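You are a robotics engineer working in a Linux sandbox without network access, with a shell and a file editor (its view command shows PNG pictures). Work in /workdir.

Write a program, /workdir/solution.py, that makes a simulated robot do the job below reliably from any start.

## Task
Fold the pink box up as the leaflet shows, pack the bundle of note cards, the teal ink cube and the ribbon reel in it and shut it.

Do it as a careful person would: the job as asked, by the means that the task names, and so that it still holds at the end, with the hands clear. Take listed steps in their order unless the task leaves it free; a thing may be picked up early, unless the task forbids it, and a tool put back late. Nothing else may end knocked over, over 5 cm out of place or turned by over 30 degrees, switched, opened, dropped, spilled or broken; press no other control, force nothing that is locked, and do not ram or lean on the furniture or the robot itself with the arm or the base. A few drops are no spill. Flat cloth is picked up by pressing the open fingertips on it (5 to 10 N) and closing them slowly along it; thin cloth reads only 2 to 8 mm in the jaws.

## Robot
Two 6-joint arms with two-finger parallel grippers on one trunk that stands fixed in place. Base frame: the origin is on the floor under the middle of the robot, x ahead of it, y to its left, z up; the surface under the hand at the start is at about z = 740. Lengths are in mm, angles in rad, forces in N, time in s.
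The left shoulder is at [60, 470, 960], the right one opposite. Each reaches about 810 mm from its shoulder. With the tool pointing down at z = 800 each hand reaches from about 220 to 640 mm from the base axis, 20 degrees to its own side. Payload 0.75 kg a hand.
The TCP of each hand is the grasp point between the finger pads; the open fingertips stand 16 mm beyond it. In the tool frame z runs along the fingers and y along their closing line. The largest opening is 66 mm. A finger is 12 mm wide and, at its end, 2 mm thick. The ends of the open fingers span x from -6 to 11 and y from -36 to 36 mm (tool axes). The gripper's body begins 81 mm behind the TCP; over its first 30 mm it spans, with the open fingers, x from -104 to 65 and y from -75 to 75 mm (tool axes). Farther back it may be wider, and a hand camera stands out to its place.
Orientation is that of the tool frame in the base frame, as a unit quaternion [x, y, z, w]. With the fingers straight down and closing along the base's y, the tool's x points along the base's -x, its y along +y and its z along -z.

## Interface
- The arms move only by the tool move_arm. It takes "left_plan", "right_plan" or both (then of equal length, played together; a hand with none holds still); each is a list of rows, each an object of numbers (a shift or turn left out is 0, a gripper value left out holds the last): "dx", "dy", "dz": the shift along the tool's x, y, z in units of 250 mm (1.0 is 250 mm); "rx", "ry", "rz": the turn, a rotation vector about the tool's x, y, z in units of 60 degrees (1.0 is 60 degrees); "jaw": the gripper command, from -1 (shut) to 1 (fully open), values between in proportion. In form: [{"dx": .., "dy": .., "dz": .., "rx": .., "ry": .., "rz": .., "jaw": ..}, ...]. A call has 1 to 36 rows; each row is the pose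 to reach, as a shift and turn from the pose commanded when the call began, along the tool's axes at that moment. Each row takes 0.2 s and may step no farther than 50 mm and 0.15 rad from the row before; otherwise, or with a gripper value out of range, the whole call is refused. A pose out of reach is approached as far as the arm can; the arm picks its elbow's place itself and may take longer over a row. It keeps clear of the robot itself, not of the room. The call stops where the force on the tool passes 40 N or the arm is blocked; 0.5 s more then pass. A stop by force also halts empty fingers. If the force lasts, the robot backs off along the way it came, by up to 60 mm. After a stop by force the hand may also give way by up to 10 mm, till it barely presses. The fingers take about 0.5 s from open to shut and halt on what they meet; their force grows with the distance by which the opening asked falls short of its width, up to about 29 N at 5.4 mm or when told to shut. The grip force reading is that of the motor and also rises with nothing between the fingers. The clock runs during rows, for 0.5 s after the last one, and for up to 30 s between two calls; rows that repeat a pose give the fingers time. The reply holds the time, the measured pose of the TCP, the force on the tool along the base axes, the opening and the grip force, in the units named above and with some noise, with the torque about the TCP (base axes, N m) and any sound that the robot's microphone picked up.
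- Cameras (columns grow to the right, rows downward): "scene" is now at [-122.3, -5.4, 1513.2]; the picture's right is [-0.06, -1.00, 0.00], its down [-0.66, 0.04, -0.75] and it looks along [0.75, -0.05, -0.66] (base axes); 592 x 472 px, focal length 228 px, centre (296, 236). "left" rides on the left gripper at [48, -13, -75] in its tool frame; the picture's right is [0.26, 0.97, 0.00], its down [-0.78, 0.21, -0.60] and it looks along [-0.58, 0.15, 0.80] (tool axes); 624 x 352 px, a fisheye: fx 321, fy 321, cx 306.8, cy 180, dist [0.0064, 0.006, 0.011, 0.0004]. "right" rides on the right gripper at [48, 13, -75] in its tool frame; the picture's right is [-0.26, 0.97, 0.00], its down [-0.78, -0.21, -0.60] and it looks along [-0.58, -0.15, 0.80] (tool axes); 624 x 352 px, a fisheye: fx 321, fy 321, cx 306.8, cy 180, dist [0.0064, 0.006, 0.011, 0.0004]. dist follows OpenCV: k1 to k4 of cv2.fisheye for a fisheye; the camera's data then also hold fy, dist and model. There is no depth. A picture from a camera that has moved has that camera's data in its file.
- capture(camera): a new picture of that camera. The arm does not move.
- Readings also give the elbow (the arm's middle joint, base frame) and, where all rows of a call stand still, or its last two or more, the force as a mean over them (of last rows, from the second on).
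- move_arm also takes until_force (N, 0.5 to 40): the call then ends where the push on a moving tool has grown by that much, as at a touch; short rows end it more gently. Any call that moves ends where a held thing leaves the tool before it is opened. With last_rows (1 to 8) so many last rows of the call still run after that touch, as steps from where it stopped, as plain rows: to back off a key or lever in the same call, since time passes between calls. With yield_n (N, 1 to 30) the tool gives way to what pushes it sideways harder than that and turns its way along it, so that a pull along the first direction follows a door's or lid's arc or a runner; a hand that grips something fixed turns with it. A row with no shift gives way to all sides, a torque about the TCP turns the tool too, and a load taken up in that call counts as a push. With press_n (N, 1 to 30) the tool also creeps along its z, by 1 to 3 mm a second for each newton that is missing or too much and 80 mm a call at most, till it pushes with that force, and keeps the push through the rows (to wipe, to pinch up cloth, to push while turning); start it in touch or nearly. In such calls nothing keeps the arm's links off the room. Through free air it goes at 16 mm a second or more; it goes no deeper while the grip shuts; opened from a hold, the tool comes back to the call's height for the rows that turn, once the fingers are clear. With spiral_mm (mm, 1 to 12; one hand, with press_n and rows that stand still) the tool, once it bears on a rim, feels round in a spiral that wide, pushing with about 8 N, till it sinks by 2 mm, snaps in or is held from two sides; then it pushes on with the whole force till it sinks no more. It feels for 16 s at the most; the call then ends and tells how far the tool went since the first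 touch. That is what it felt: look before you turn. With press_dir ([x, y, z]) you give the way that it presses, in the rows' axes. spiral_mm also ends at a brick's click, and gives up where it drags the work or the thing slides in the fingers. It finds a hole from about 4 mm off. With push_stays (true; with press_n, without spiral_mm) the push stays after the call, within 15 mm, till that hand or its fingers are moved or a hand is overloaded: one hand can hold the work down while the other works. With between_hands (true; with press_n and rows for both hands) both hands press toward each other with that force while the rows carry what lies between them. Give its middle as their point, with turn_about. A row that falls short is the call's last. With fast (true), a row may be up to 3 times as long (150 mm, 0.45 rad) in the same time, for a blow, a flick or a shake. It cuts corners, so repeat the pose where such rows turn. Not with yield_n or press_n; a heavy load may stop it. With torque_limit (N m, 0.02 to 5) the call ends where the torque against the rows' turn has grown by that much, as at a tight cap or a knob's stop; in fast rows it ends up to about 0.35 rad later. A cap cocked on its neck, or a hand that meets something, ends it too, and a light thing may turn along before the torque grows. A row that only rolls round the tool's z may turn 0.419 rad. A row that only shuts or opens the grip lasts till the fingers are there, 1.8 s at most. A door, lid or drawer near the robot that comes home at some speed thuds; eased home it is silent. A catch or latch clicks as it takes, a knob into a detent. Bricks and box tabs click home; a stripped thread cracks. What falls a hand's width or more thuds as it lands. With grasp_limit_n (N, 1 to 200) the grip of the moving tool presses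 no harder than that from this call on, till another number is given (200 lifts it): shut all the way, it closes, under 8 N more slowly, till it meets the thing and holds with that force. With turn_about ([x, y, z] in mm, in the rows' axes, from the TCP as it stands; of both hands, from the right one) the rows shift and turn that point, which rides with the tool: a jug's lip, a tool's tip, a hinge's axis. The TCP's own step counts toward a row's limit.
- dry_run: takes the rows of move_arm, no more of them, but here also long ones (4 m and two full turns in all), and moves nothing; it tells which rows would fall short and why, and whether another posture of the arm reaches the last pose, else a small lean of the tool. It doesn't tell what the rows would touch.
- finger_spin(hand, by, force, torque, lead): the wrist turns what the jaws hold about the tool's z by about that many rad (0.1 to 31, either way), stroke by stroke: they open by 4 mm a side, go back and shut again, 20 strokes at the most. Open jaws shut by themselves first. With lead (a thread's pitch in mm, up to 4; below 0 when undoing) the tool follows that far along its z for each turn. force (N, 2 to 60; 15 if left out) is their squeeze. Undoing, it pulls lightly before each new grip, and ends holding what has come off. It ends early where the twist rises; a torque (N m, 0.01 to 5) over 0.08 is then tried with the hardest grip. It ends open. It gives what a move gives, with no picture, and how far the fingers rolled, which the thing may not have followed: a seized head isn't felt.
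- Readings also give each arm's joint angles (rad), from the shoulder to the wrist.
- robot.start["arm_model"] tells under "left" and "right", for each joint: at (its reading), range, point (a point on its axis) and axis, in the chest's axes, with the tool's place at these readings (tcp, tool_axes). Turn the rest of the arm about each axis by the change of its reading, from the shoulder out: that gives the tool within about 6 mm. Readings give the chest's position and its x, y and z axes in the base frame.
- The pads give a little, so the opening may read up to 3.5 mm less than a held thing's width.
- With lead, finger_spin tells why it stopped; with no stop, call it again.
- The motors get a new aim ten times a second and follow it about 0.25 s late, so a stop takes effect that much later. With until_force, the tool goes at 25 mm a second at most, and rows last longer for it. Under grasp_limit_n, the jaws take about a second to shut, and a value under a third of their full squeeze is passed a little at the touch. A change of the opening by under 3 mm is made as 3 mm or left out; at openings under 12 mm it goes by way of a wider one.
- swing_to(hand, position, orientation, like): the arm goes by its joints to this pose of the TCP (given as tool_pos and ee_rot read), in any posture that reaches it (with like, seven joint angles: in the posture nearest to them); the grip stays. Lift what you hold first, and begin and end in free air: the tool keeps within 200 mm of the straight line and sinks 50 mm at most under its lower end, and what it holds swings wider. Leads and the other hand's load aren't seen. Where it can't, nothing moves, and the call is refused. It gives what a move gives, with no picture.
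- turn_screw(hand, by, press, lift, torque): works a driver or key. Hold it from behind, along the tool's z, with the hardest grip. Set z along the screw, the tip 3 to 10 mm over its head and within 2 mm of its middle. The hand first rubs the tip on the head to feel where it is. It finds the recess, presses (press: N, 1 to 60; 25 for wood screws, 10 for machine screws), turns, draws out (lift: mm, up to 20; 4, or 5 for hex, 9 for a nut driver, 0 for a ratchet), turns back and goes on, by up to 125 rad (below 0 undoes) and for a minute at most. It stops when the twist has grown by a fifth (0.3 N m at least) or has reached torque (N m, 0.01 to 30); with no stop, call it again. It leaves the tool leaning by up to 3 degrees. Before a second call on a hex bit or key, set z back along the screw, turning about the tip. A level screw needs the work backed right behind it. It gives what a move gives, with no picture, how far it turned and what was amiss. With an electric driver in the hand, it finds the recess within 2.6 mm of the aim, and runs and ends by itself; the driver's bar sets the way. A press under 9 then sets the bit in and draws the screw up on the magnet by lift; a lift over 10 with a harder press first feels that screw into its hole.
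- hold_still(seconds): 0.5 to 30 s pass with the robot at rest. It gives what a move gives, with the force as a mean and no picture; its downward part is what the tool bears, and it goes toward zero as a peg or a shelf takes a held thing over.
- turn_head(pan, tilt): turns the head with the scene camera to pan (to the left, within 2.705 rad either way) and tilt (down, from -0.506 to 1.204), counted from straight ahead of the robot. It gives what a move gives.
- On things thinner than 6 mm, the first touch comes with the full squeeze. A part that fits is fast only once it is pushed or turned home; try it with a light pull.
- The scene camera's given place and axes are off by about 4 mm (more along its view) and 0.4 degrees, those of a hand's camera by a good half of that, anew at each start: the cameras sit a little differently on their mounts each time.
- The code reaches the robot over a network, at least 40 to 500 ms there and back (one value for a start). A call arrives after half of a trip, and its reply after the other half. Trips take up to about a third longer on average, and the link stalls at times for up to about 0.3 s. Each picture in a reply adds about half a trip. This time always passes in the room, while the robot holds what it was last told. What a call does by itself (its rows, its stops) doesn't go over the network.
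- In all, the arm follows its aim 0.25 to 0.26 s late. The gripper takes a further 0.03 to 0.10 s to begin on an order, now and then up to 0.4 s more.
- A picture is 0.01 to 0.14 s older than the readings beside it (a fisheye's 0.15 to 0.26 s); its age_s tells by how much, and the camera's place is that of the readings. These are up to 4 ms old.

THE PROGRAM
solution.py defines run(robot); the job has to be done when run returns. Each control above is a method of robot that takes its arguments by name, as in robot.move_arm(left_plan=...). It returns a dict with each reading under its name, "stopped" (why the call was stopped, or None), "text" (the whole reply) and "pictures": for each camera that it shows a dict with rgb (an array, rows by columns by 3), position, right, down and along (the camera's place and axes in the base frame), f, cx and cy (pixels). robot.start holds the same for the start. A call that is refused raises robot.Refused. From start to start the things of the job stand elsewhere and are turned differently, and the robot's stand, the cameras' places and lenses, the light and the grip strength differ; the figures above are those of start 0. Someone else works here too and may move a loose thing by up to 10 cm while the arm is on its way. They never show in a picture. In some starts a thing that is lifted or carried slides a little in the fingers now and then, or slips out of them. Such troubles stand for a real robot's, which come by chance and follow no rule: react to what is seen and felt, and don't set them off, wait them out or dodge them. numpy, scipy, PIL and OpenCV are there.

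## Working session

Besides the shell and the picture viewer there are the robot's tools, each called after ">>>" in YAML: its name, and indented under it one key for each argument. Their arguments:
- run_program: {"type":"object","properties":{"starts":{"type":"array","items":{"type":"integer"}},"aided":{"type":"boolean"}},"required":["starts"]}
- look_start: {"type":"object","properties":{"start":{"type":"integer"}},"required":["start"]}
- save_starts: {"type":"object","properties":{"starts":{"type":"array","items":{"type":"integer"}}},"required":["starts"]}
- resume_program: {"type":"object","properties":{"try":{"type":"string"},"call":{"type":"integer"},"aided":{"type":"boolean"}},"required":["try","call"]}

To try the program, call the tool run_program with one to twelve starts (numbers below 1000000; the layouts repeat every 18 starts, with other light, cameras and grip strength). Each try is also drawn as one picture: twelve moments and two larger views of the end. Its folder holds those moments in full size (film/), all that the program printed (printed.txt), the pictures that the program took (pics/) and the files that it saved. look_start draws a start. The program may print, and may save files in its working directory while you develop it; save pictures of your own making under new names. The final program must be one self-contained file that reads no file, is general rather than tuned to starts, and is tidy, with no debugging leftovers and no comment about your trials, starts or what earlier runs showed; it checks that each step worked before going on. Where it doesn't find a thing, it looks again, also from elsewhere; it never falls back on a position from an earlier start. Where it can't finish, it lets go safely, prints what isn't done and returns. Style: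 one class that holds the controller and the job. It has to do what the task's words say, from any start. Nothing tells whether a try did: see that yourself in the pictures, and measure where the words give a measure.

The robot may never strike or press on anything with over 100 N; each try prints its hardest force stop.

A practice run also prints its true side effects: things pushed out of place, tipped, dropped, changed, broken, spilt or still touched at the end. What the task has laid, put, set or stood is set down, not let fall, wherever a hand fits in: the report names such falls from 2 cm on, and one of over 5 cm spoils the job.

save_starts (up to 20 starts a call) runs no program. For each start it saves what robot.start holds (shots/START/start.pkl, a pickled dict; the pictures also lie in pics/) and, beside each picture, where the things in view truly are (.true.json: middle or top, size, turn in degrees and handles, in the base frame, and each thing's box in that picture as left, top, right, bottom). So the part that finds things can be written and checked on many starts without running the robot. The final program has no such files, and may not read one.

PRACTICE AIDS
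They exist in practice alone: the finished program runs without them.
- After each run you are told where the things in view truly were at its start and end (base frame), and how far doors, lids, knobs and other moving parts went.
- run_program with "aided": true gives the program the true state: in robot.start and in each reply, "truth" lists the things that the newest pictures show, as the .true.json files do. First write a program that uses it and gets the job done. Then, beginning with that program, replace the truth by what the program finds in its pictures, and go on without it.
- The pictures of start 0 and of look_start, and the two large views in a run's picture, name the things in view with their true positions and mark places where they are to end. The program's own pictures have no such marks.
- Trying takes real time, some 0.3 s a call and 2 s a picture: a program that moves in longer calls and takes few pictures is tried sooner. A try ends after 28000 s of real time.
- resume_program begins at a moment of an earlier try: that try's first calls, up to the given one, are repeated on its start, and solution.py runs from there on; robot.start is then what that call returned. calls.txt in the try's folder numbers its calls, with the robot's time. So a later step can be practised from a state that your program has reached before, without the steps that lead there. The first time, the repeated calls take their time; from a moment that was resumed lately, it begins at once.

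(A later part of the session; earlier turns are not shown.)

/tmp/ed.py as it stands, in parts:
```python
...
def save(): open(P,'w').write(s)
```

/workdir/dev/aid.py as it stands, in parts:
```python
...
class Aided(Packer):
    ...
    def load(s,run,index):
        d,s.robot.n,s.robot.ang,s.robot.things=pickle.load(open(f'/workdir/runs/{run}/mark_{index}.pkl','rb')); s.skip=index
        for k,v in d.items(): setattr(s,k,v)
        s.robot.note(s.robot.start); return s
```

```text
truly, at the start (base frame, mm): pink box middle [428.0, -132.0, 741.0], turned -168.0 degrees; bundle of note cards middle [440.0, 149.0, 757.0], turned 70.0 degrees; pink box inside top [429.0, -134.0, 743.0], turned -168.0 degrees; teal ink cube middle [527.0, 118.0, 757.0], turned 70.0 degrees; ribbon reel middle [598.0, 92.0, 757.0], turned 70.0 degrees; pink box right side middle [313.0, -157.0, 741.0], turned to 0.0 degrees (shut 90.0, open 0.0); pink box right front ear middle [290.0, -52.0, 741.0], turned to -0.0 degrees (shut 90.0, open 0.0); pink box right back ear middle [336.0, -262.0, 741.0], turned to 0.0 degrees (shut 90.0, open 0.0); pink box front wall middle [405.0, -26.0, 741.0], turned to -0.0 degrees (shut 90.0, open 0.0); pink box back wall middle [451.0, -238.0, 741.0], turned to -0.0 degrees (shut 90.0, open 0.0); pink box wall top middle [399.0, 3.0, 741.0], turned to -0.0 degrees (shut 90.0, open 0.0); folded yellow t-shirt middle [431.0, 361.0, 792.0], turned -90.0 degrees; pink box inner wall middle [393.0, 32.0, 741.0], turned to -0.0 degrees (shut 90.0, open 0.0); folded yellow t-shirt middle [437.0, 355.0, 771.0], turned -89.0 degrees; pink box left side middle [544.0, -107.0, 741.0], turned to 0.0 degrees (shut 90.0, open 0.0); pink box right lid wing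 middle [369.0, -365.0, 741.0], turned to 0.0 degrees (shut 90.0, open 0.0)
truly, at the end (base frame, mm): pink box middle [353.0, -80.0, 741.0], turned -180.0 degrees; bundle of note cards middle [384.0, -71.0, 751.0], turned -1.0 degrees; teal ink cube middle [317.0, -50.0, 751.0], turned 0.0 degrees; folded yellow t-shirt middle [431.0, 361.0, 792.0], turned -90.0 degrees; folded yellow t-shirt middle [437.0, 355.0, 771.0], turned -89.0 degrees; folded yellow t-shirt middle [440.0, 359.0, 750.0], turned -91.0 degrees; pink box leaflet middle [751.0, -456.0, 873.0], turned -93.0 degrees; teal letter peg middle [457.0, -817.0, 762.0], turned -90.0 degrees; order board middle [514.0, 123.0, 744.0], turned 70.0 degrees; purple letter peg middle [523.0, -817.0, 762.0], turned -90.0 degrees; pink box lid middle [353.0, -87.0, 792.0], turned to 94.1 degrees (shut 90.0, open 0.0); pink box wall top middle [353.0, -2.0, 795.0], turned to 79.8 degrees (shut 90.0, open 0.0); brown letter peg middle [457.0, -857.0, 762.0], turned -90.0 degrees; pink box front wall middle [353.0, 2.0, 768.0], turned to 89.6 degrees (shut 90.0, open 0.0); pink box right front ear middle [290.0, -2.0, 768.0], turned to 89.6 degrees (shut 90.0, open 0.0)
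truly, parts that move: pink box right side turns from 90 (shut) to 0 (open) degrees: 0 at the start, 0 to 146 on the way, 89.6 at the end; pink box right front ear turns from 90 (shut) to 0 (open) degrees: -0 at the start, -27 to 146.1 on the way, 89.6 at the end; pink box right back ear turns from 90 (shut) to 0 (open) degrees: 0 at the start, -26.9 to 145.6 on the way, 89.7 at the end; pink box front wall turns from 90 (shut) to 0 (open) degrees: -0 at the start, -2.2 to 90.8 on the way, 89.6 at the end; pink box back wall turns from 90 (shut) to 0 (open) degrees: -0 at the start, -0.3 to 90.5 on the way, 87.7 at the end; pink box wall top turns from 90 (shut) to 0 (open) degrees: -0 at the start, -0.2 to 97.1 on the way, 79.8 at the end; pink box inner wall turns from 90 (shut) to 0 (open) degrees: -0 at the start, -1.5 to 110.3 on the way, 99.8 at the end; pink box left side turns from 90 (shut) to 0 (open) degrees: 0 at the start, 0 to 144.4 on the way, 89.6 at the end
The box is folded, packed and shut.

start 112: the program ran to its end; ended at 1413 s after 518 calls; force stops 0; side effects: none; picture: runs/084_start112/film.png
truly, at the start (base frame, mm): pink box middle [409.0, -77.0, 741.0], turned -179.0 degrees; bundle of note cards middle [350.0, 214.0, 757.0], turned 105.0 degrees; pink box inside top [409.0, -79.0, 743.0], turned -179.0 degrees; teal ink cube middle [439.0, 238.0, 757.0], turned 105.0 degrees; ribbon reel middle [512.0, 258.0, 757.0], turned 105.0 degrees; order board middle [425.0, 235.0, 744.0], turned 105.0 degrees; pink box inner wall middle [406.0, 91.0, 741.0], turned to -0.0 degrees (shut 90.0, open 0.0); pink box wall top middle [406.0, 61.0, 741.0], turned to -0.0 degrees (shut 90.0, open 0.0); folded yellow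 t-shirt middle [431.0, 461.0, 792.0], turned -90.0 degrees; folded yellow t-shirt middle [437.0, 455.0, 771.0], turned -89.0 degrees; pink box right side middle [291.0, -79.0, 741.0], turned to 0.0 degrees (shut 90.0, open 0.0); pink box right front ear middle [289.0, 28.0, 741.0], turned to -0.0 degrees (shut 90.0, open 0.0); pink box front wall middle [407.0, 31.0, 741.0], turned to -0.0 degrees (shut 90.0, open 0.0); pink box right back ear middle [293.0, -187.0, 741.0], turned to 0.0 degrees (shut 90.0, open 0.0); folded yellow t-shirt middle [440.0, 459.0, 750.0], turned -91.0 degrees; pink box back wall middle [411.0, -185.0, 741.0], turned to -0.0 degrees (shut 90.0, open 0.0)
truly, at the end (base frame, mm): pink box middle [352.0, -82.0, 741.0], turned 180.0 degrees; bundle of note cards middle [386.0, -69.0, 751.0], turned 1.0 degrees; teal ink cube middle [318.0, -49.0, 751.0], turned 0.0 degrees; folded yellow t-shirt middle [431.0, 461.0, 792.0], turned -90.0 degrees; folded yellow t-shirt middle [437.0, 455.0, 771.0], turned -89.0 degrees; folded yellow t-shirt middle [440.0, 459.0, 750.0], turned -91.0 degrees; order board middle [426.0, 234.0, 744.0], turned 105.0 degrees; teal letter peg middle [457.0, -717.0, 762.0], turned -90.0 degrees; purple letter peg middle [523.0, -717.0, 762.0], turned -90.0 degrees; brown letter peg middle [457.0, -758.0, 762.0], turned -90.0 degrees; pink box back wall middle [352.0, -165.0, 768.0], turned to 87.7 degrees (shut 90.0, open 0.0); yellow letter peg middle [523.0, -758.0, 762.0], turned -90.0 degrees; red letter peg middle [457.0, -798.0, 762.0], turned -90.0 degrees; letter rack middle [490.0, -798.0, 749.0], turned -90.0 degrees; grey letter peg middle [523.0, -798.0, 762.0], turned -90.0 degrees; pink box leaflet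 middle [732.0, -338.0, 873.0], turned -105.0 degrees
truly, parts that move: pink box inner wall turns from 90 (shut) to 0 (open) degrees: -0 at the start, -1.5 to 109.1 on the way, 99.1 at the end; pink box wall top turns from 90 (shut) to 0 (open) degrees: -0 at the start, -0.3 to 97.3 on the way, 80 at the end; pink box right side turns from 90 (shut) to 0 (open) degrees: 0 at the start, 0 to 147.2 on the way, 89.6 at the end; pink box right front ear turns from 90 (shut) to 0 (open) degrees: -0 at the start, -29 to 147.1 on the way, 89.6 at the end; pink box front wall turns from 90 (shut) to 0 (open) degrees: -0 at the start, -2.2 to 90.8 on the way, 89.6 at the end; pink box right back ear turns from 90 (shut) to 0 (open) degrees: 0 at the start, -29 to 145.9 on the way, 89.5 at the end; pink box back wall turns from 90 (shut) to 0 (open) degrees: -0 at the start, -0.5 to 90.5 on the way, 87.7 at the end; pink box right lid wing turns from 90 (shut) to 0 (open) degrees: 0 at the start, 0 to 151.7 on the way, 89.2 at the end
The box is folded, packed and shut.

start 113: the program ran to its end; ended at 1179 s after 492 calls; force stops 0; side effects: none; picture: runs/084_start113/film.png
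truly, at the start (base frame, mm): pink box middle [409.0, -114.0, 741.0], turned -176.0 degrees; bundle of note cards middle [460.0, 163.0, 757.0], turned -86.0 degrees; pink box inside top [409.0, -116.0, 743.0], turned -176.0 degrees; teal ink cube middle [369.0, 157.0, 757.0], turned -86.0 degrees; ribbon reel middle [293.0, 151.0, 757.0], turned -86.0 degrees; folded yellow t-shirt middle [381.0, 411.0, 792.0], turned -90.0 degrees; folded yellow t-shirt middle [387.0, 405.0, 771.0], turned -89.0 degrees; folded yellow t-shirt middle [390.0, 409.0, 750.0], turned -91.0 degrees; order board middle [383.0, 158.0, 744.0], turned -86.0 degrees; pink box right side middle [291.0, -122.0, 741.0], turned to 0.0 degrees (shut 90.0, open 0.0); pink box front wall middle [402.0, -6.0, 741.0], turned to -0.0 degrees (shut 90.0, open 0.0); pink box right front ear middle [284.0, -15.0, 741.0], turned to -0.0 degrees (shut 90.0, open 0.0); pink box wall top middle [400.0, 23.0, 741.0], turned to -0.0 degrees (shut 90.0, open 0.0); pink box inner wall middle [398.0, 53.0, 741.0], turned to -0.0 degrees (shut 90.0, open 0.0); pink box back wall middle [416.0, -223.0, 741.0], turned to -0.0 degrees (shut 90.0, open 0.0); pink box right back ear middle [298.0, -230.0, 741.0], turned to 0.0 degrees (shut 90.0, open 0.0)
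truly, at the end (base frame, mm): pink box middle [352.0, -76.0, 741.0], turned -180.0 degrees; bundle of note cards middle [383.0, -68.0, 751.0], turned 180.0 degrees; teal ink cube middle [317.0, -45.0, 751.0], turned -180.0 degrees; folded yellow t-shirt middle [381.0, 411.0, 792.0], turned -90.0 degrees; folded yellow t-shirt middle [387.0, 405.0, 771.0], turned -89.0 degrees; folded yellow t-shirt middle [390.0, 409.0, 750.0], turned -91.0 degrees; order board middle [383.0, 157.0, 744.0], turned -86.0 degrees; pink box leaflet middle [673.0, -376.0, 873.0], turned -100.0 degrees; teal letter peg middle [407.0, -767.0, 762.0], turned -90.0 degrees; purple letter peg middle [473.0, -767.0, 762.0], turned -90.0 degrees; pink box back wall middle [352.0, -159.0, 768.0], turned to 87.7 degrees (shut 90.0, open 0.0); brown letter peg middle [407.0, -807.0, 762.0], turned -90.0 degrees; pink box right back ear middle [290.0, -155.0, 768.0], turned to 89.5 degrees (shut 90.0, open 0.0); yellow letter peg middle [473.0, -807.0, 762.0], turned -90.0 degrees; red letter peg middle [407.0, -847.0, 762.0], turned -90.0 degrees; pink box wall top middle [352.0, 2.0, 795.0], turned to 80.6 degrees (shut 90.0, open 0.0)
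truly, parts that move: pink box right side turns from 90 (shut) to 0 (open) degrees: 0 at the start, 0 to 147 on the way, 89.6 at the end; pink box front wall turns from 90 (shut) to 0 (open) degrees: -0 at the start, -3.7 to 90.7 on the way, 89.5 at the end; pink box right front ear turns from 90 (shut) to 0 (open) degrees: -0 at the start, -28.4 to 147.3 on the way, 89.6 at the end; pink box wall top turns from 90 (shut) to 0 (open) degrees: -0 at the start, -0.2 to 97.3 on the way, 80.6 at the end; pink box inner wall turns from 90 (shut) to 0 (open) degrees: -0 at the start, -1.5 to 109.6 on the way, 98.5 at the end; pink box back wall turns from 90 (shut) to 0 (open) degrees: -0 at the start, -0.8 to 90.5 on the way, 87.7 at the end; pink box right back ear turns from 90 (shut) to 0 (open) degrees: 0 at the start, -28.4 to 145.8 on the way, 89.5 at the end; pink box left side turns from 90 (shut) to 0 (open) degrees: 0 at the start, 0 to 144.4 on the way, 89.6 at the end
The box is folded, packed and shut.

start 114: the program ran to its end; ended at 1421 s after 564 calls; force stops 0; side effects: none; picture: runs/084_start114/film.png
truly, at the start (base frame, mm): pink box middle [357.0, -197.0, 741.0], turned -149.0 degrees; bundle of note cards middle [551.0, 75.0, 757.0], turned -119.0 degrees; pink box inside top [357.0, -199.0, 743.0], turned -149.0 degrees; teal ink cube middle [471.0, 120.0, 757.0], turned -119.0 degrees; ribbon reel middle [404.0, 157.0, 757.0], turned -119.0 degrees; pink box back wall middle [413.0, -290.0, 741.0], turned to -0.0 degrees (shut 90.0, open 0.0); pink box right side middle [255.0, -258.0, 741.0], turned to -0.0 degrees (shut 90.0, open 0.0); pink box front wall middle [301.0, -105.0, 741.0], turned to -0.0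 degrees (shut 90.0, open 0.0); pink box right back ear middle [311.0, -350.0, 741.0], turned to 0.0 degrees (shut 90.0, open 0.0); pink box left side middle [458.0, -136.0, 741.0], turned to 0.0 degrees (shut 90.0, open 0.0); pink box wall top middle [285.0, -79.0, 741.0], turned to -0.0 degrees (shut 90.0, open 0.0); pink box left back ear middle [513.0, -228.0, 741.0], turned to 0.0 degrees (shut 90.0, open 0.0); pink box right front ear middle [200.0, -166.0, 741.0], turned to -0.0 degrees (shut 90.0, open 0.0); pink box left front ear middle [402.0, -44.0, 741.0], turned to -0.0 degrees (shut 90.0, open 0.0); pink box inner wall middle [270.0, -54.0, 741.0], turned to -0.0 degrees (shut 90.0, open 0.0); pink box lid middle [466.0, -378.0, 741.0], turned to 0.0 degrees (shut 90.0, open 0.0)
truly, at the end (base frame, mm): pink box middle [352.0, -77.0, 741.0], turned -179.0 degrees; bundle of note cards middle [384.0, -62.0, 751.0], turned -179.0 degrees; teal ink cube middle [318.0, -40.0, 751.0], turned -178.0 degrees; folded yellow t-shirt middle [381.0, 411.0, 792.0], turned -90.0 degrees; folded yellow t-shirt middle [387.0, 405.0, 771.0], turned -89.0 degrees; folded yellow t-shirt middle [390.0, 410.0, 750.0], turned -91.0 degrees; teal letter peg middle [407.0, -767.0, 762.0], turned -90.0 degrees; purple letter peg middle [473.0, -767.0, 762.0], turned -90.0 degrees; brown letter peg middle [407.0, -807.0, 762.0], turned -90.0 degrees; pink box leaflet middle [723.0, -384.0, 873.0], turned -76.0 degrees; order board middle [483.0, 113.0, 744.0], turned -119.0 degrees; yellow letter peg middle [473.0, -807.0, 762.0], turned -90.0 degrees; red letter peg middle [407.0, -847.0, 762.0], turned -90.0 degrees; pink box wall top middle [350.0, 2.0, 795.0], turned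 to 80.7 degrees (shut 90.0, open 0.0); grey letter peg middle [473.0, -847.0, 762.0], turned -90.0 degrees; pink box lid middle [352.0, -84.0, 792.0], turned to 94.1 degrees (shut 90.0, open 0.0)
truly, parts that move: pink box back wall turns from 90 (shut) to 0 (open) degrees: -0 at the start, -0.2 to 90.5 on the way, 87.7 at the end; pink box right side turns from 90 (shut) to 0 (open) degrees: -0 at the start, -0 to 147.4 on the way, 89.6 at the end; pink box front wall turns from 90 (shut) to 0 (open) degrees: -0 at the start, -0.6 to 90.7 on the way, 89.5 at the end; pink box right back ear turns from 90 (shut) to 0 (open) degrees: 0 at the start, -30 to 148.6 on the way, 89.5 at the end; pink box left side turns from 90 (shut) to 0 (open) degrees: 0 at the start, 0 to 143.1 on the way, 89.6 at the end; pink box wall top turns from 90 (shut) to 0 (open) degrees: -0 at the start, -0.7 to 97.3 on the way, 80.7 at the end; pink box left back ear turns from 90 (shut) to 0 (open) degrees: 0 at the start, -18.9 to 147.9 on the way, 89.7 at the end; pink box right front ear turns from 90 (shut) to 0 (open) degrees: -0 at the start, -30.1 to 145.9 on the way, 89.6 at the end
pack the teal ink cube: the teal ink cube is not in the left hand
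The box is folded, packed and shut.

start 115: the program ran to its end; ended at 1346 s after 528 calls; force stops 0; side effects: none; picture: runs/084_start115/film.png
truly, at the start (base frame, mm): pink box middle [353.0, -170.0, 741.0], turned -180.0 degrees; bundle of note cards middle [556.0, 158.0, 757.0], turned -77.0 degrees; pink box inside top [353.0, -171.0, 743.0], turned -180.0 degrees; teal ink cube middle [467.0, 137.0, 757.0], turned -77.0 degrees; ribbon reel middle [393.0, 119.0, 757.0], turned -77.0 degrees; folded yellow t-shirt middle [381.0, 361.0, 792.0], turned -90.0 degrees; order board middle [481.0, 140.0, 744.0], turned -77.0 degrees; pink box inner wall middle [352.0, -2.0, 741.0], turned to -0.0 degrees (shut 90.0, open 0.0); pink box right side middle [235.0, -170.0, 741.0], turned to 0.0 degrees (shut 90.0, open 0.0); folded yellow t-shirt middle [387.0, 355.0, 771.0], turned -89.0 degrees; pink box front wall middle [352.0, -61.0, 741.0], turned to -0.0 degrees (shut 90.0, open 0.0); pink box right front ear middle [234.0, -63.0, 741.0], turned to -0.0 degrees (shut 90.0, open 0.0); pink box wall top middle [352.0, -31.0, 741.0], turned to -0.0 degrees (shut 90.0, open 0.0); pink box back wall middle [353.0, -278.0, 741.0], turned to -0.0 degrees (shut 90.0, open 0.0); pink box right back ear middle [235.0, -278.0, 741.0], turned to 0.0 degrees (shut 90.0, open 0.0); folded yellow t-shirt middle [390.0, 359.0, 750.0], turned -91.0 degrees
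truly, at the end (base frame, mm): pink box middle [346.0, -77.0, 741.0], turned 179.0 degrees; bundle of note cards middle [377.0, -62.0, 751.0], turned 179.0 degrees; teal ink cube middle [311.0, -43.0, 751.0], turned 179.0 degrees; folded yellow t-shirt middle [381.0, 361.0, 792.0], turned -90.0 degrees; folded yellow t-shirt middle [387.0, 355.0, 771.0], turned -89.0 degrees; folded yellow t-shirt middle [390.0, 359.0, 750.0], turned -91.0 degrees; pink box leaflet middle [692.0, -411.0, 873.0], turned -98.0 degrees; order board middle [481.0, 140.0, 744.0], turned -77.0 degrees; teal letter peg middle [407.0, -817.0, 762.0], turned -90.0 degrees; purple letter peg middle [473.0, -817.0, 762.0], turned -90.0 degrees; brown letter peg middle [407.0, -857.0, 762.0], turned -90.0 degrees; pink box wall top middle [346.0, 2.0, 795.0], turned to 79.9 degrees (shut 90.0, open 0.0); pink box front wall middle [346.0, 5.0, 768.0], turned to 89.6 degrees (shut 90.0, open 0.0); pink box right front ear middle [284.0, 2.0, 768.0], turned to 89.6 degrees (shut 90.0, open 0.0); yellow letter peg middle [473.0, -857.0, 762.0], turned -90.0 degrees; pink box lid middle [346.0, -84.0, 792.0], turned to 94.1 degrees (shut 90.0, open 0.0)
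truly, parts that move: pink box inner wall turns from 90 (shut) to 0 (open) degrees: -0 at the start, -1.5 to 109.6 on the way, 99.2 at the end; pink box right side turns from 90 (shut) to 0 (open) degrees: 0 at the start, 0 to 147 on the way, 89.5 at the end; pink box front wall turns from 90 (shut) to 0 (open) degrees: -0 at the start, -1.8 to 90.5 on the way, 89.6 at the end; pink box right front ear turns from 90 (shut) to 0 (open) degrees: -0 at the start, -28.3 to 148.2 on the way, 89.6 at the end; pink box wall top turns from 90 (shut) to 0 (open) degrees: -0 at the start, -0.7 to 97.1 on the way, 79.9 at the end; pink box back wall turns from 90 (shut) to 0 (open) degrees: -0 at the start, -0.7 to 90.5 on the way, 87.7 at the end; pink box right back ear turns from 90 (shut) to 0 (open) degrees: 0 at the start, -28.2 to 146.8 on the way, 89.5 at the end; pink box left side turns from 90 (shut) to 0 (open) degrees: 0 at the start, 0 to 142.9 on the way, 89.5 at the end
The box is folded, packed and shut.

start 116: the program ran to its end; ended at 1287 s after 556 calls; force stops 0; side effects: none; picture: runs/084_start116/film.png
truly, at the start (base frame, mm): pink box middle [418.0, -72.0, 741.0], turned 173.0 degrees; bundle of note cards middle [489.0, 217.0, 757.0], turned -92.0 degrees; pink box inside top [418.0, -74.0, 743.0], turned 173.0 degrees; teal ink cube middle [397.0, 220.0, 757.0], turned -92.0 degrees; ribbon reel middle [321.0, 222.0, 757.0], turned -92.0 degrees; pink box right side middle [300.0, -58.0, 741.0], turned to 0.0 degrees (shut 90.0, open 0.0); pink box right front ear middle [313.0, 49.0, 741.0], turned to -0.0 degrees (shut 90.0, open 0.0); pink box front wall middle [431.0, 35.0, 741.0], turned to -0.0 degrees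 (shut 90.0, open 0.0); pink box right back ear middle [288.0, -165.0, 741.0], turned to 0.0 degrees (shut 90.0, open 0.0); pink box back wall middle [405.0, -180.0, 741.0], turned to -0.0 degrees (shut 90.0, open 0.0); pink box wall top middle [434.0, 65.0, 741.0], turned to -0.0 degrees (shut 90.0, open 0.0); pink box inner wall middle [438.0, 94.0, 741.0], turned to -0.0 degrees (shut 90.0, open 0.0); pink box left side middle [535.0, -86.0, 741.0], turned to 0.0 degrees (shut 90.0, open 0.0); pink box left front ear middle [548.0, 21.0, 741.0], turned to -0.0 degrees (shut 90.0, open 0.0); pink box left back ear middle [522.0, -193.0, 741.0], turned to 0.0 degrees (shut 90.0, open 0.0); pink box right lid wing middle [286.0, -272.0, 741.0], turned to 0.0 degrees (shut 90.0, open 0.0)
truly, at the end (base frame, mm): pink box middle [348.0, -79.0, 741.0], turned -180.0 degrees; bundle of note cards middle [380.0, -68.0, 751.0], turned 180.0 degrees; teal ink cube middle [314.0, -45.0, 751.0], turned -178.0 degrees; folded yellow t-shirt middle [431.0, 461.0, 792.0], turned -90.0 degrees; folded yellow t-shirt middle [437.0, 455.0, 771.0], turned -89.0 degrees; folded yellow t-shirt middle [440.0, 459.0, 750.0], turned -91.0 degrees; order board middle [411.0, 219.0, 744.0], turned -92.0 degrees; teal letter peg middle [457.0, -717.0, 762.0], turned -90.0 degrees; purple letter peg middle [523.0, -717.0, 762.0], turned -90.0 degrees; brown letter peg middle [457.0, -758.0, 762.0], turned -90.0 degrees; pink box back wall middle [348.0, -161.0, 768.0], turned to 87.7 degrees (shut 90.0, open 0.0); yellow letter peg middle [523.0, -758.0, 762.0], turned -90.0 degrees; red letter peg middle [457.0, -798.0, 762.0], turned -90.0 degrees; letter rack middle [490.0, -798.0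, 749.0], turned -90.0 degrees; grey letter peg middle [523.0, -798.0, 762.0], turned -90.0 degrees; pink box leaflet middle [735.0, -310.0, 873.0], turned -99.0 degrees
truly, parts that move: pink box right side turns from 90 (shut) to 0 (open) degrees: 0 at the start, 0 to 146.9 on the way, 89.5 at the end; pink box right front ear turns from 90 (shut) to 0 (open) degrees: -0 at the start, -27.9 to 147.5 on the way, 89.6 at the end; pink box front wall turns from 90 (shut) to 0 (open) degrees: -0 at the start, -2.8 to 90.9 on the way, 89.6 at the end; pink box right back ear turns from 90 (shut) to 0 (open) degrees: 0 at the start, -27.9 to 147.9 on the way, 89.8 at the end; pink box back wall turns from 90 (shut) to 0 (open) degrees: -0 at the start, -0.4 to 90.5 on the way, 87.7 at the end; pink box wall top turns from 90 (shut) to 0 (open) degrees: -0 at the start, -0.3 to 97.1 on the way, 79.6 at the end; pink box inner wall turns from 90 (shut) to 0 (open) degrees: -0 at the start, -1.5 to 109.3 on the way, 99.5 at the end; pink box left side turns from 90 (shut) to 0 (open) degrees: 0 at the start, 0 to 141.1 on the way, 89.5 at the end
The box is folded, packed and shut.

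start 117: the program ran to its end; ended at 1462 s after 560 calls; force stops 0; side effects: none; picture: runs/084_start117/film.png
truly, at the start (base frame, mm): pink box middle [447.0, -171.0, 741.0], turned -166.0 degrees; bundle of note cards middle [493.0, 171.0, 757.0], turned -89.0 degrees; pink box inside top [447.0, -172.0, 743.0], turned -166.0 degrees; teal ink cube middle [401.0, 170.0, 757.0], turned -89.0 degrees; ribbon reel middle [325.0, 169.0, 757.0], turned -89.0 degrees; order board middle [415.0, 170.0, 744.0], turned -89.0 degrees; folded yellow t-shirt middle [431.0, 361.0, 792.0], turned -90.0 degrees; folded yellow t-shirt middle [437.0, 355.0, 771.0], turned -89.0 degrees; pink box inner wall middle [405.0, -8.0, 741.0], turned to -0.0 degrees (shut 90.0, open 0.0); pink box right front ear middle [306.0, -96.0, 741.0], turned to -0.0 degrees (shut 90.0, open 0.0); folded yellow t-shirt middle [440.0, 359.0, 750.0], turned -91.0 degrees; pink box right side middle [332.0, -200.0, 741.0], turned to 0.0 degrees (shut 90.0, open 0.0); pink box wall top middle [412.0, -37.0, 741.0], turned to -0.0 degrees (shut 90.0, open 0.0); pink box front wall middle [420.0, -66.0, 741.0], turned to -0.0 degrees (shut 90.0, open 0.0); pink box left front ear middle [534.0, -37.0, 741.0], turned to -0.0 degrees (shut 90.0, open 0.0); pink box right back ear middle [359.0, -304.0, 741.0], turned to 0.0 degrees (shut 90.0, open 0.0)
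truly, at the end (base frame, mm): pink box middle [340.0, -70.0, 741.0], turned 179.0 degrees; bundle of note cards middle [373.0, -58.0, 751.0], turned 179.0 degrees; teal ink cube middle [308.0, -37.0, 751.0], turned 177.0 degrees; folded yellow t-shirt middle [431.0, 361.0, 792.0], turned -90.0 degrees; folded yellow t-shirt middle [437.0, 355.0, 771.0], turned -89.0 degrees; folded yellow t-shirt middle [440.0, 359.0, 750.0], turned -91.0 degrees; order board middle [415.0, 170.0, 744.0], turned -89.0 degrees; teal letter peg middle [457.0, -817.0, 762.0], turned -90.0 degrees; pink box leaflet middle [751.0, -462.0, 873.0], turned -92.0 degrees; pink box wall top middle [341.0, 9.0, 795.0], turned to 80.1 degrees (shut 90.0, open 0.0); pink box front wall middle [341.0, 12.0, 768.0], turned to 89.6 degrees (shut 90.0, open 0.0); pink box right front ear middle [279.0, 10.0, 768.0], turned to 89.6 degrees (shut 90.0, open 0.0); purple letter peg middle [523.0, -817.0, 762.0], turned -90.0 degrees; pink box inner wall middle [341.0, 5.0, 770.0], turned to 99.0 degrees (shut 90.0, open 0.0); pink box lid middle [340.0, -77.0, 792.0], turned to 94.1 degrees (shut 90.0, open 0.0); pink box lid flap middle [341.0, 0.0, 767.0], turned to 85.7 degrees (shut 90.0, open 0.0)
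truly, parts that move: pink box inner wall turns from 90 (shut) to 0 (open) degrees: -0 at the start, -1.5 to 109.3 on the way, 99 at the end; pink box right front ear turns from 90 (shut) to 0 (open) degrees: -0 at the start, -25.7 to 148 on the way, 89.6 at the end; pink box right side turns from 90 (shut) to 0 (open) degrees: 0 at the start, 0 to 145.5 on the way, 89.6 at the end; pink box wall top turns from 90 (shut) to 0 (open) degrees: -0 at the start, -0.2 to 97.1 on the way, 80.1 at the end; pink box front wall turns from 90 (shut) to 0 (open) degrees: -0 at the start, -1 to 90.7 on the way, 89.6 at the end; pink box left front ear turns from 90 (shut) to 0 (open) degrees: -0 at the start, -16.5 to 145 on the way, 89.6 at the end; pink box right back ear turns from 90 (shut) to 0 (open) degrees: 0 at the start, -25.7 to 146.1 on the way, 89.8 at the end; pink box back wall turns from 90 (shut) to 0 (open) degrees: -0 at the start, -1.2 to 90.5 on the way, 87.7 at the end
The box is folded, packed and shut.

start 118: the program ran to its end; ended at 1427 s after 529 calls; force stops 0; side effects: none; picture: runs/084_start118/film.png
truly, at the start (base frame, mm): pink box middle [367.0, -301.0, 741.0], turned 176.0 degrees; bundle of note cards middle [473.0, 83.0, 757.0], turned -86.0 degrees; pink box inside top [367.0, -302.0, 743.0], turned 176.0 degrees; teal ink cube middle [381.0, 77.0, 757.0], turned -86.0 degrees; ribbon reel middle [305.0, 71.0, 757.0], turned -86.0 degrees; order board middle [395.0, 78.0, 744.0], turned -86.0 degrees; pink box inner wall middle [378.0, -133.0, 741.0], turned to -0.0 degrees (shut 90.0, open 0.0); pink box wall top middle [376.0, -163.0, 741.0], turned to -0.0 degrees (shut 90.0, open 0.0); folded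 yellow t-shirt middle [381.0, 311.0, 792.0], turned -90.0 degrees; pink box front wall middle [374.0, -193.0, 741.0], turned to -0.0 degrees (shut 90.0, open 0.0); folded yellow t-shirt middle [387.0, 305.0, 771.0], turned -89.0 degrees; pink box right front ear middle [256.0, -186.0, 741.0], turned to -0.0 degrees (shut 90.0, open 0.0); pink box right side middle [249.0, -293.0, 741.0], turned to 0.0 degrees (shut 90.0, open 0.0); folded yellow t-shirt middle [390.0, 309.0, 750.0], turned -91.0 degrees; pink box back wall middle [360.0, -409.0, 741.0], turned to -0.0 degrees (shut 90.0, open 0.0); pink box left side middle [485.0, -308.0, 741.0], turned to 0.0 degrees (shut 90.0, open 0.0)
truly, at the end (base frame, mm): pink box middle [354.0, -84.0, 741.0], turned 178.0 degrees; bundle of note cards middle [387.0, -69.0, 751.0], turned 177.0 degrees; teal ink cube middle [320.0, -48.0, 751.0], turned 177.0 degrees; folded yellow t-shirt middle [381.0, 311.0, 792.0], turned -90.0 degrees; folded yellow t-shirt middle [387.0, 305.0, 771.0], turned -89.0 degrees; folded yellow t-shirt middle [390.0, 309.0, 750.0], turned -91.0 degrees; order board middle [395.0, 77.0, 744.0], turned -86.0 degrees; pink box leaflet middle [759.0, -502.0, 873.0], turned -90.0 degrees; pink box lid middle [354.0, -91.0, 792.0], turned to 94.0 degrees (shut 90.0, open 0.0); pink box wall top middle [357.0, -5.0, 795.0], turned to 79.9 degrees (shut 90.0, open 0.0); teal letter peg middle [407.0, -867.0, 762.0], turned -90.0 degrees
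truly, parts that move: pink box inner wall turns from 90 (shut) to 0 (open) degrees: -0 at the start, -0.9 to 108.9 on the way, 99.2 at the end; pink box wall top turns from 90 (shut) to 0 (open) degrees: -0 at the start, -1.2 to 97.3 on the way, 79.9 at the end; pink box front wall turns from 90 (shut) to 0 (open) degrees: -0 at the start, -2 to 90.6 on the way, 89.6 at the end; pink box right front ear turns from 90 (shut) to 0 (open) degrees: -0 at the start, -37.2 to 146.2 on the way, 89.6 at the end; pink box right side turns from 90 (shut) to 0 (open) degrees: 0 at the start, 0 to 149.1 on the way, 90.4 at the end; pink box back wall turns from 90 (shut) to 0 (open) degrees: -0 at the start, -0.3 to 90.5 on the way, 87.7 at the end; pink box left side turns from 90 (shut) to 0 (open) degrees: 0 at the start, 0 to 144.3 on the way, 89.6 at the end; pink box left front ear turns from 90 (shut) to 0 (open) degrees: -0 at the start, -22 to 144.6 on the way, 89.6 at the end
The box is folded, packed and shut.

start 119: the program ran to its end; ended at 1294 s after 505 calls; force stops 0; side effects: none; picture: runs/084_start119/film.png
truly, at the start (base frame, mm): pink box middle [363.0, -128.0, 741.0], turned -166.0 degrees; bundle of note cards middle [544.0, 159.0, 757.0], turned -107.0 degrees; pink box inside top [364.0, -130.0, 743.0], turned -166.0 degrees; teal ink cube middle [456.0, 185.0, 757.0], turned -107.0 degrees; ribbon reel middle [383.0, 207.0, 757.0], turned -107.0 degrees; pink box right side middle [249.0, -157.0, 741.0], turned to 0.0 degrees (shut 90.0, open 0.0); pink box back wall middle [390.0, -233.0, 741.0], turned to -0.0 degrees (shut 90.0, open 0.0); pink box front wall middle [337.0, -23.0, 741.0], turned to -0.0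 degrees (shut 90.0, open 0.0); pink box inner wall middle [322.0, 34.0, 741.0], turned to -0.0 degrees (shut 90.0, open 0.0); pink box right back ear middle [275.0, -261.0, 741.0], turned to 0.0 degrees (shut 90.0, open 0.0); pink box right front ear middle [223.0, -53.0, 741.0], turned to -0.0 degrees (shut 90.0, open 0.0); order board middle [469.0, 181.0, 744.0], turned -107.0 degrees; pink box wall top middle [329.0, 6.0, 741.0], turned to -0.0 degrees (shut 90.0, open 0.0); pink box left side middle [478.0, -99.0, 741.0], turned to 0.0 degrees (shut 90.0, open 0.0); pink box left back ear middle [504.0, -204.0, 741.0], turned to 0.0 degrees (shut 90.0, open 0.0); pink box left front ear middle [451.0, 5.0, 741.0], turned to -0.0 degrees (shut 90.0, open 0.0)
truly, at the end (base frame, mm): pink box middle [356.0, -89.0, 741.0], turned 180.0 degrees; bundle of note cards middle [387.0, -77.0, 751.0], turned -179.0 degrees; teal ink cube middle [320.0, -58.0, 751.0], turned 178.0 degrees; folded yellow t-shirt middle [381.0, 411.0, 792.0], turned -90.0 degrees; folded yellow t-shirt middle [387.0, 405.0, 771.0], turned -89.0 degrees; folded yellow t-shirt middle [390.0, 410.0, 750.0], turned -91.0 degrees; order board middle [469.0, 181.0, 744.0], turned -107.0 degrees; teal letter peg middle [407.0, -767.0, 762.0], turned -90.0 degrees; purple letter peg middle [473.0, -767.0, 762.0], turned -90.0 degrees; pink box back wall middle [355.0, -172.0, 768.0], turned to 87.7 degrees (shut 90.0, open 0.0); brown letter peg middle [407.0, -807.0, 762.0], turned -90.0 degrees; yellow letter peg middle [473.0, -807.0, 762.0], turned -90.0 degrees; pink box leaflet middle [732.0, -369.0, 873.0], turned -100.0 degrees; red letter peg middle [407.0, -847.0, 762.0], turned -90.0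 degrees; pink box lid middle [356.0, -96.0, 792.0], turned to 94.0 degrees (shut 90.0, open 0.0); grey letter peg middle [473.0, -847.0, 762.0], turned -90.0 degrees
truly, parts that move: pink box right side turns from 90 (shut) to 0 (open) degrees: 0 at the start, 0 to 146.9 on the way, 89.5 at the end; pink box back wall turns from 90 (shut) to 0 (open) degrees: -0 at the start, -0.4 to 90.5 on the way, 87.7 at the end; pink box front wall turns from 90 (shut) to 0 (open) degrees: -0 at the start, -2.4 to 90.9 on the way, 89.5 at the end; pink box inner wall turns from 90 (shut) to 0 (open) degrees: -0 at the start, -1.4 to 109.9 on the way, 98.9 at the end; pink box right back ear turns from 90 (shut) to 0 (open) degrees: 0 at the start, -27.9 to 146 on the way, 89.5 at the end; pink box right front ear turns from 90 (shut) to 0 (open) degrees: -0 at the start, -27.9 to 146 on the way, 89.6 at the end; pink box wall top turns from 90 (shut) to 0 (open) degrees: -0 at the start, -0.3 to 97.1 on the way, 80.3 at the end; pink box left side turns from 90 (shut) to 0 (open) degrees: 0 at the start, 0 to 142.6 on the way, 89.6 at the end
The box is folded, packed and shut.
```

View /workdir/runs/084_start110/film.png

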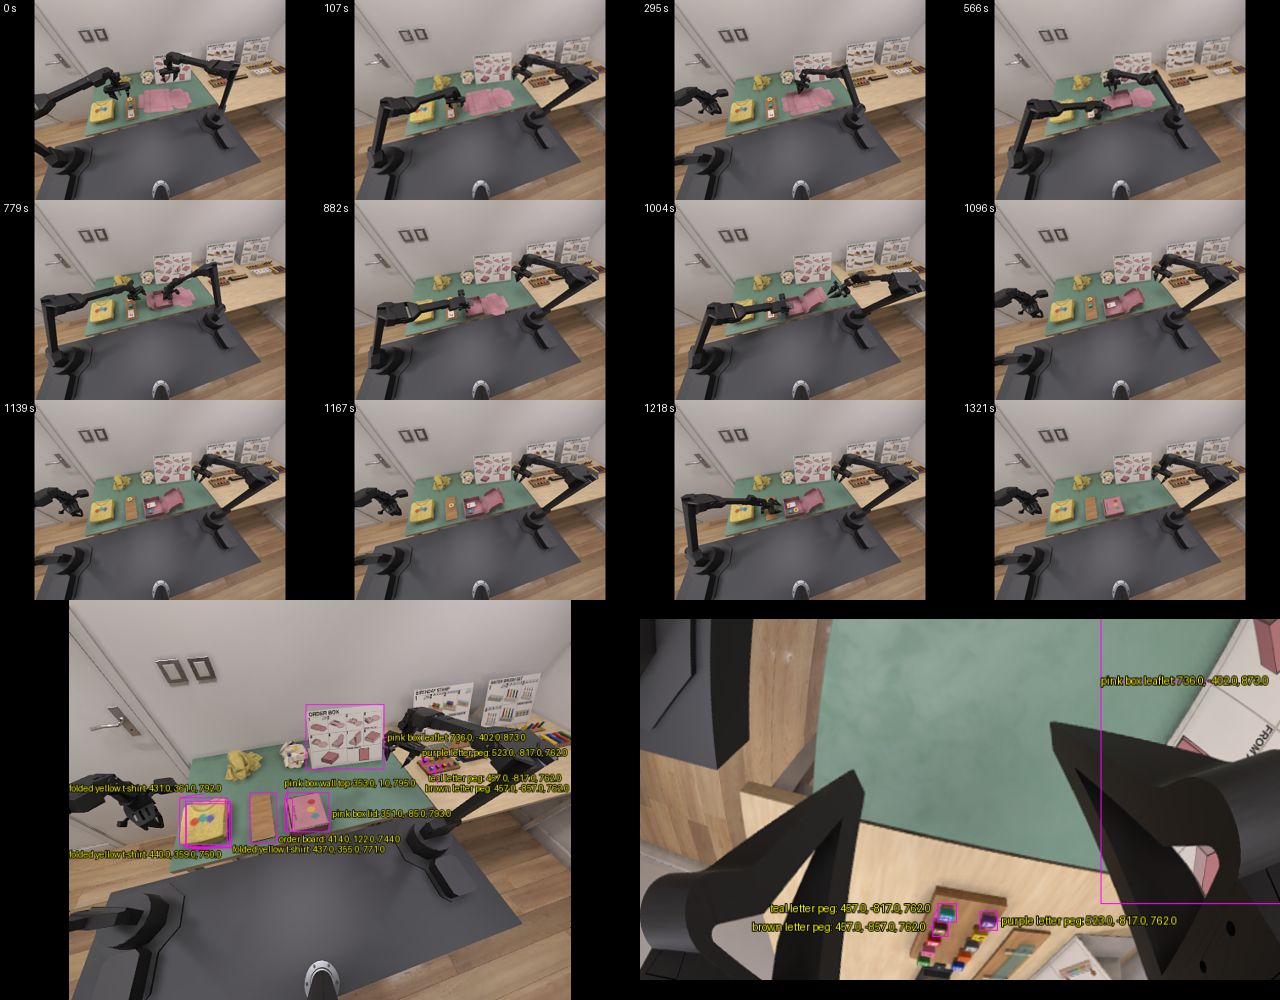

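```bash
cd /workdir; ls runs/084_start110 runs/084_start110/film; ls runs/084_start110/pics | tail -32 | tr '\n' ' '; tail -130 runs/084_start110/calls.txt | cut -c1-150 | head -100
```

```text
runs/084_start110:
calls.txt
film
film.png
pics
printed.txt
solution.py

runs/084_start110/film:
00_0s.png
01_107s.png
02_295s.png
03_566s.png
04_779s.png
05_882s.png
06_1004s.png
07_1096s.png
08_1139s.png
09_1167s.png
10_1218s.png
11_1321s.png
494_scene.json 494_scene.png 495_scene.json 495_scene.png 496_scene.json 496_scene.png 497_scene.json 497_scene.png 499_left.json 499_left.png 509_scene.json 509_scene.png 510_scene.json 510_scene.png 511_scene.json 511_scene.png 513_left.json 513_left.png 528_scene.json 528_scene.png 529_scene.json 529_scene.png 532_scene.json 532_scene.png 533_left.json 533_left.png 548_scene.json 548_scene.png 549_left.json 549_left.png 570_scene.json 570_scene.png 410 1010.7 s capture
411 1013.8 s move_arm
412 1016.8 s move_arm
413 1021.6 s move_arm
414 1028.3 s hold_still
415 1031.0 s move_arm
416 1032.4 s move_arm
417 1034.5 s move_arm
418 1034.7 s capture
419 1035.1 s capture
420 1037.2 s move_arm
421 1039.3 s move_arm
422 1040.9 s move_arm
423 1046.6 s move_arm
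424 1051.0 s move_arm
425 1051.2 s capture
426 1051.7 s capture
427 1059.0 s move_arm
428 1059.2 s capture
429 1062.0 s move_arm
430 1063.5 s move_arm
431 1065.5 s move_arm
432 1066.8 s move_arm
433 1068.9 s move_arm
434 1071.1 s move_arm
435 1076.8 s move_arm
436 1078.8 s move_arm
437 1080.7 s move_arm
438 1082.0 s move_arm
439 1083.8 s move_arm
440 1086.1 s move_arm
441 1087.7 s move_arm
442 1094.8 s move_arm
443 1095.1 s capture
444 1095.5 s capture
445 1097.0 s capture
446 1097.5 s capture
447 1103.4 s move_arm
448 1103.6 s capture
449 1106.2 s move_arm
450 1107.7 s move_arm
451 1109.7 s move_arm
452 1111.0 s move_arm
453 1113.5 s move_arm
454 1115.7 s move_arm
455 1121.0 s move_arm
456 1123.0 s move_arm
457 1124.9 s move_arm
458 1126.2 s move_arm
459 1128.2 s move_arm
460 1130.7 s move_arm
461 1132.4 s move_arm
462 1138.0 s move_arm
463 1138.2 s capture
464 1138.7 s capture
465 1139.4 s capture
466 1139.9 s capture
467 1144.7 s move_arm
468 1144.9 s capture
469 1147.4 s move_arm
470 1149.0 s move_arm
471 1150.9 s move_arm
472 1152.3 s move_arm
473 1155.8 s move_arm
474 1157.1 s move_arm
475 1159.6 s move_arm
476 1161.1 s move_arm
477 1165.2 s move_arm
478 1165.5 s capture
479 1166.1 s capture
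480 1166.6 s capture
481 1171.8 s move_arm
482 1172.0 s capture
483 1174.7 s move_arm
484 1176.2 s move_arm
485 1178.2 s move_arm
486 1179.6 s move_arm
487 1181.5 s move_arm
488 1183.7 s move_arm
489 1188.0 s move_arm
490 1189.8 s move_arm
491 1191.7 s move_arm
492 1193.1 s move_arm
493 1194.8 s move_arm
494 1197.2 s move_arm
495 1198.9 s move_arm
496 1206.1 s move_arm
497 1206.3 s capture
498 1206.8 s capture
499 1214.9 s move_arm
500 1217.8 s move_arm
501 1218.1 s capture
502 1218.4 s capture
503 1220.6 s move_arm
504 1226.2 s move_arm
505 1228.1 s move_arm
506 1232.7 s move_arm
507 1235.0 s move_arm
508 1237.5 s move_arm
509 1239.5 s move_arm
```

```bash
cd /workdir; cat dev/mont.py | head -20; ls runs/084_start114/pics | grep png | tail -24 | tr '\n' ' '; python3 - <<'E'
from PIL import Image
import glob
def sheet(files,out,crop=None):
    ims=[]
    for f in files:
        im=Image.open(f).convert('RGB')
        if 'scene' in f: im=im.crop((150,180,400,321)).resize((624,352),Image.LANCZOS)
        ims.append(im)
    W=2; S=Image.new('RGB',(624*W,352*((len(ims)+W-1)//W)))
    for i,im in enumerate(ims): S.paste(im,(624*(i%W),352*(i//W)))
    S.save(out)
p='runs/084_start110/pics/'
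sheet([p+x+'.png' for x in ('497_scene','499_left','511_scene','513_left','529_scene','533_left')],'/tmp/s110.png')
E
```

```text
import sys, cv2, numpy as np
def montage(files, out, cols=3, scale=1.0, label=True):
    ims=[]
    for f in files:
        im=cv2.imread(f) if isinstance(f,str) else f
        if scale!=1: im=cv2.resize(im,None,fx=scale,fy=scale,interpolation=cv2.INTER_CUBIC if scale>1 else cv2.INTER_AREA)
        im=im.copy()
        if label and isinstance(f,str): cv2.putText(im,f[-28:],(3,12),0,0.4,(0,255,255),1)
        ims.append(im)
    h=max(i.shape[0] for i in ims); w=max(i.shape[1] for i in ims)
    rows=(len(ims)+cols-1)//cols
    M=np.zeros((rows*h,cols*w,3),np.uint8)
    for k,i in enumerate(ims):
        M[k//cols*h:k//cols*h+i.shape[0],k%cols*w:k%cols*w+i.shape[1]]=i
    cv2.imwrite(out,M)
if __name__=='__main__':
    montage(sys.argv[4:],sys.argv[1],int(sys.argv[2]),float(sys.argv[3]))
482_scene.png 483_scene.png 485_left.png 500_scene.png 501_scene.png 502_scene.png 503_scene.png 505_left.png 515_scene.png 516_scene.png 517_scene.png 519_left.png 534_scene.png 535_scene.png 536_scene.png 537_scene.png 539_left.png 554_scene.png 555_scene.png 558_scene.png 559_left.png 574_scene.png 575_left.png 596_scene.png 
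```

View /tmp/s110.png

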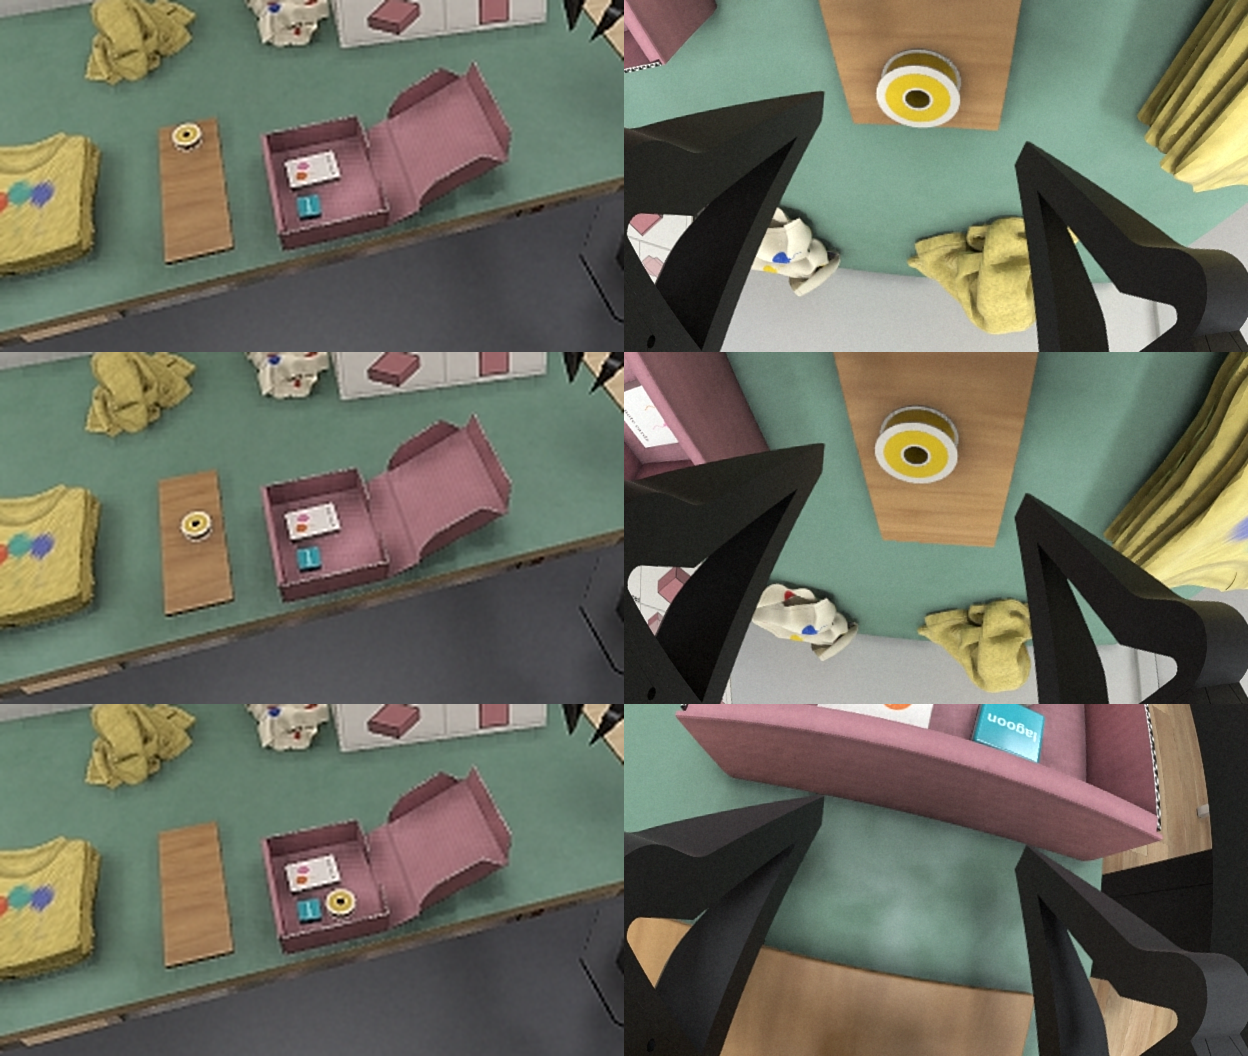

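```bash
cd /workdir; cat > dev/ends.py <<'E'
"""Sheets of the packed tray and the shut box for each start of a run."""
import sys,glob,json,numpy as np
from PIL import Image,ImageDraw
run=sys.argv[1]; dirs=sorted(glob.glob(f'/workdir/runs/{run}_start*'))
def crop(f):
    c=json.load(open(f[:-4]+'.json')); p=np.array([365,-60,770])-np.array(c['position'])
    x,y,z=(p@np.array(c[k]) for k in('right','down','along')); u,v=c['cx']+c['f']*x/z,c['cy']+c['f']*y/z
    return Image.open(f).convert('RGB').crop((int(u-72),int(v-48),int(u+48),int(v+42))).resize((320,240),Image.LANCZOS)
S=Image.new('RGB',(1280,240*((len(dirs)+1)//2)))
for i,d in enumerate(dirs):
    fs=sorted(glob.glob(d+'/pics/*_scene.png'))
    for k,f in enumerate((fs[-4],fs[-1])):
        im=crop(f); ImageDraw.Draw(im).text((3,3),d.split('start')[1]+' '+f[-13:-10],fill=(255,255,0)); S.paste(im,(640*(i%2)+320*k,240*(i//2)))
S.save('/tmp/ends.png')
E
python3 dev/ends.py 084; python3 - <<'E'
from PIL import Image
def sheet(files,out,crop=None):
    ims=[]
    for f in files:
        im=Image.open(f).convert('RGB')
        if 'scene' in f: im=im.crop((150,180,400,321)).resize((624,352),Image.LANCZOS)
        ims.append(im)
    W=2; S=Image.new('RGB',(624*W,352*((len(ims)+W-1)//W)))
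    for i,im in enumerate(ims): S.paste(im,(624*(i%W),352*(i//W)))
    S.save(out)
p='runs/084_start114/pics/'
sheet([p+x+'.png' for x in ('503_scene','505_left','517_scene','519_left')],'/tmp/s114.png')
E
```

```text
(no output)
```

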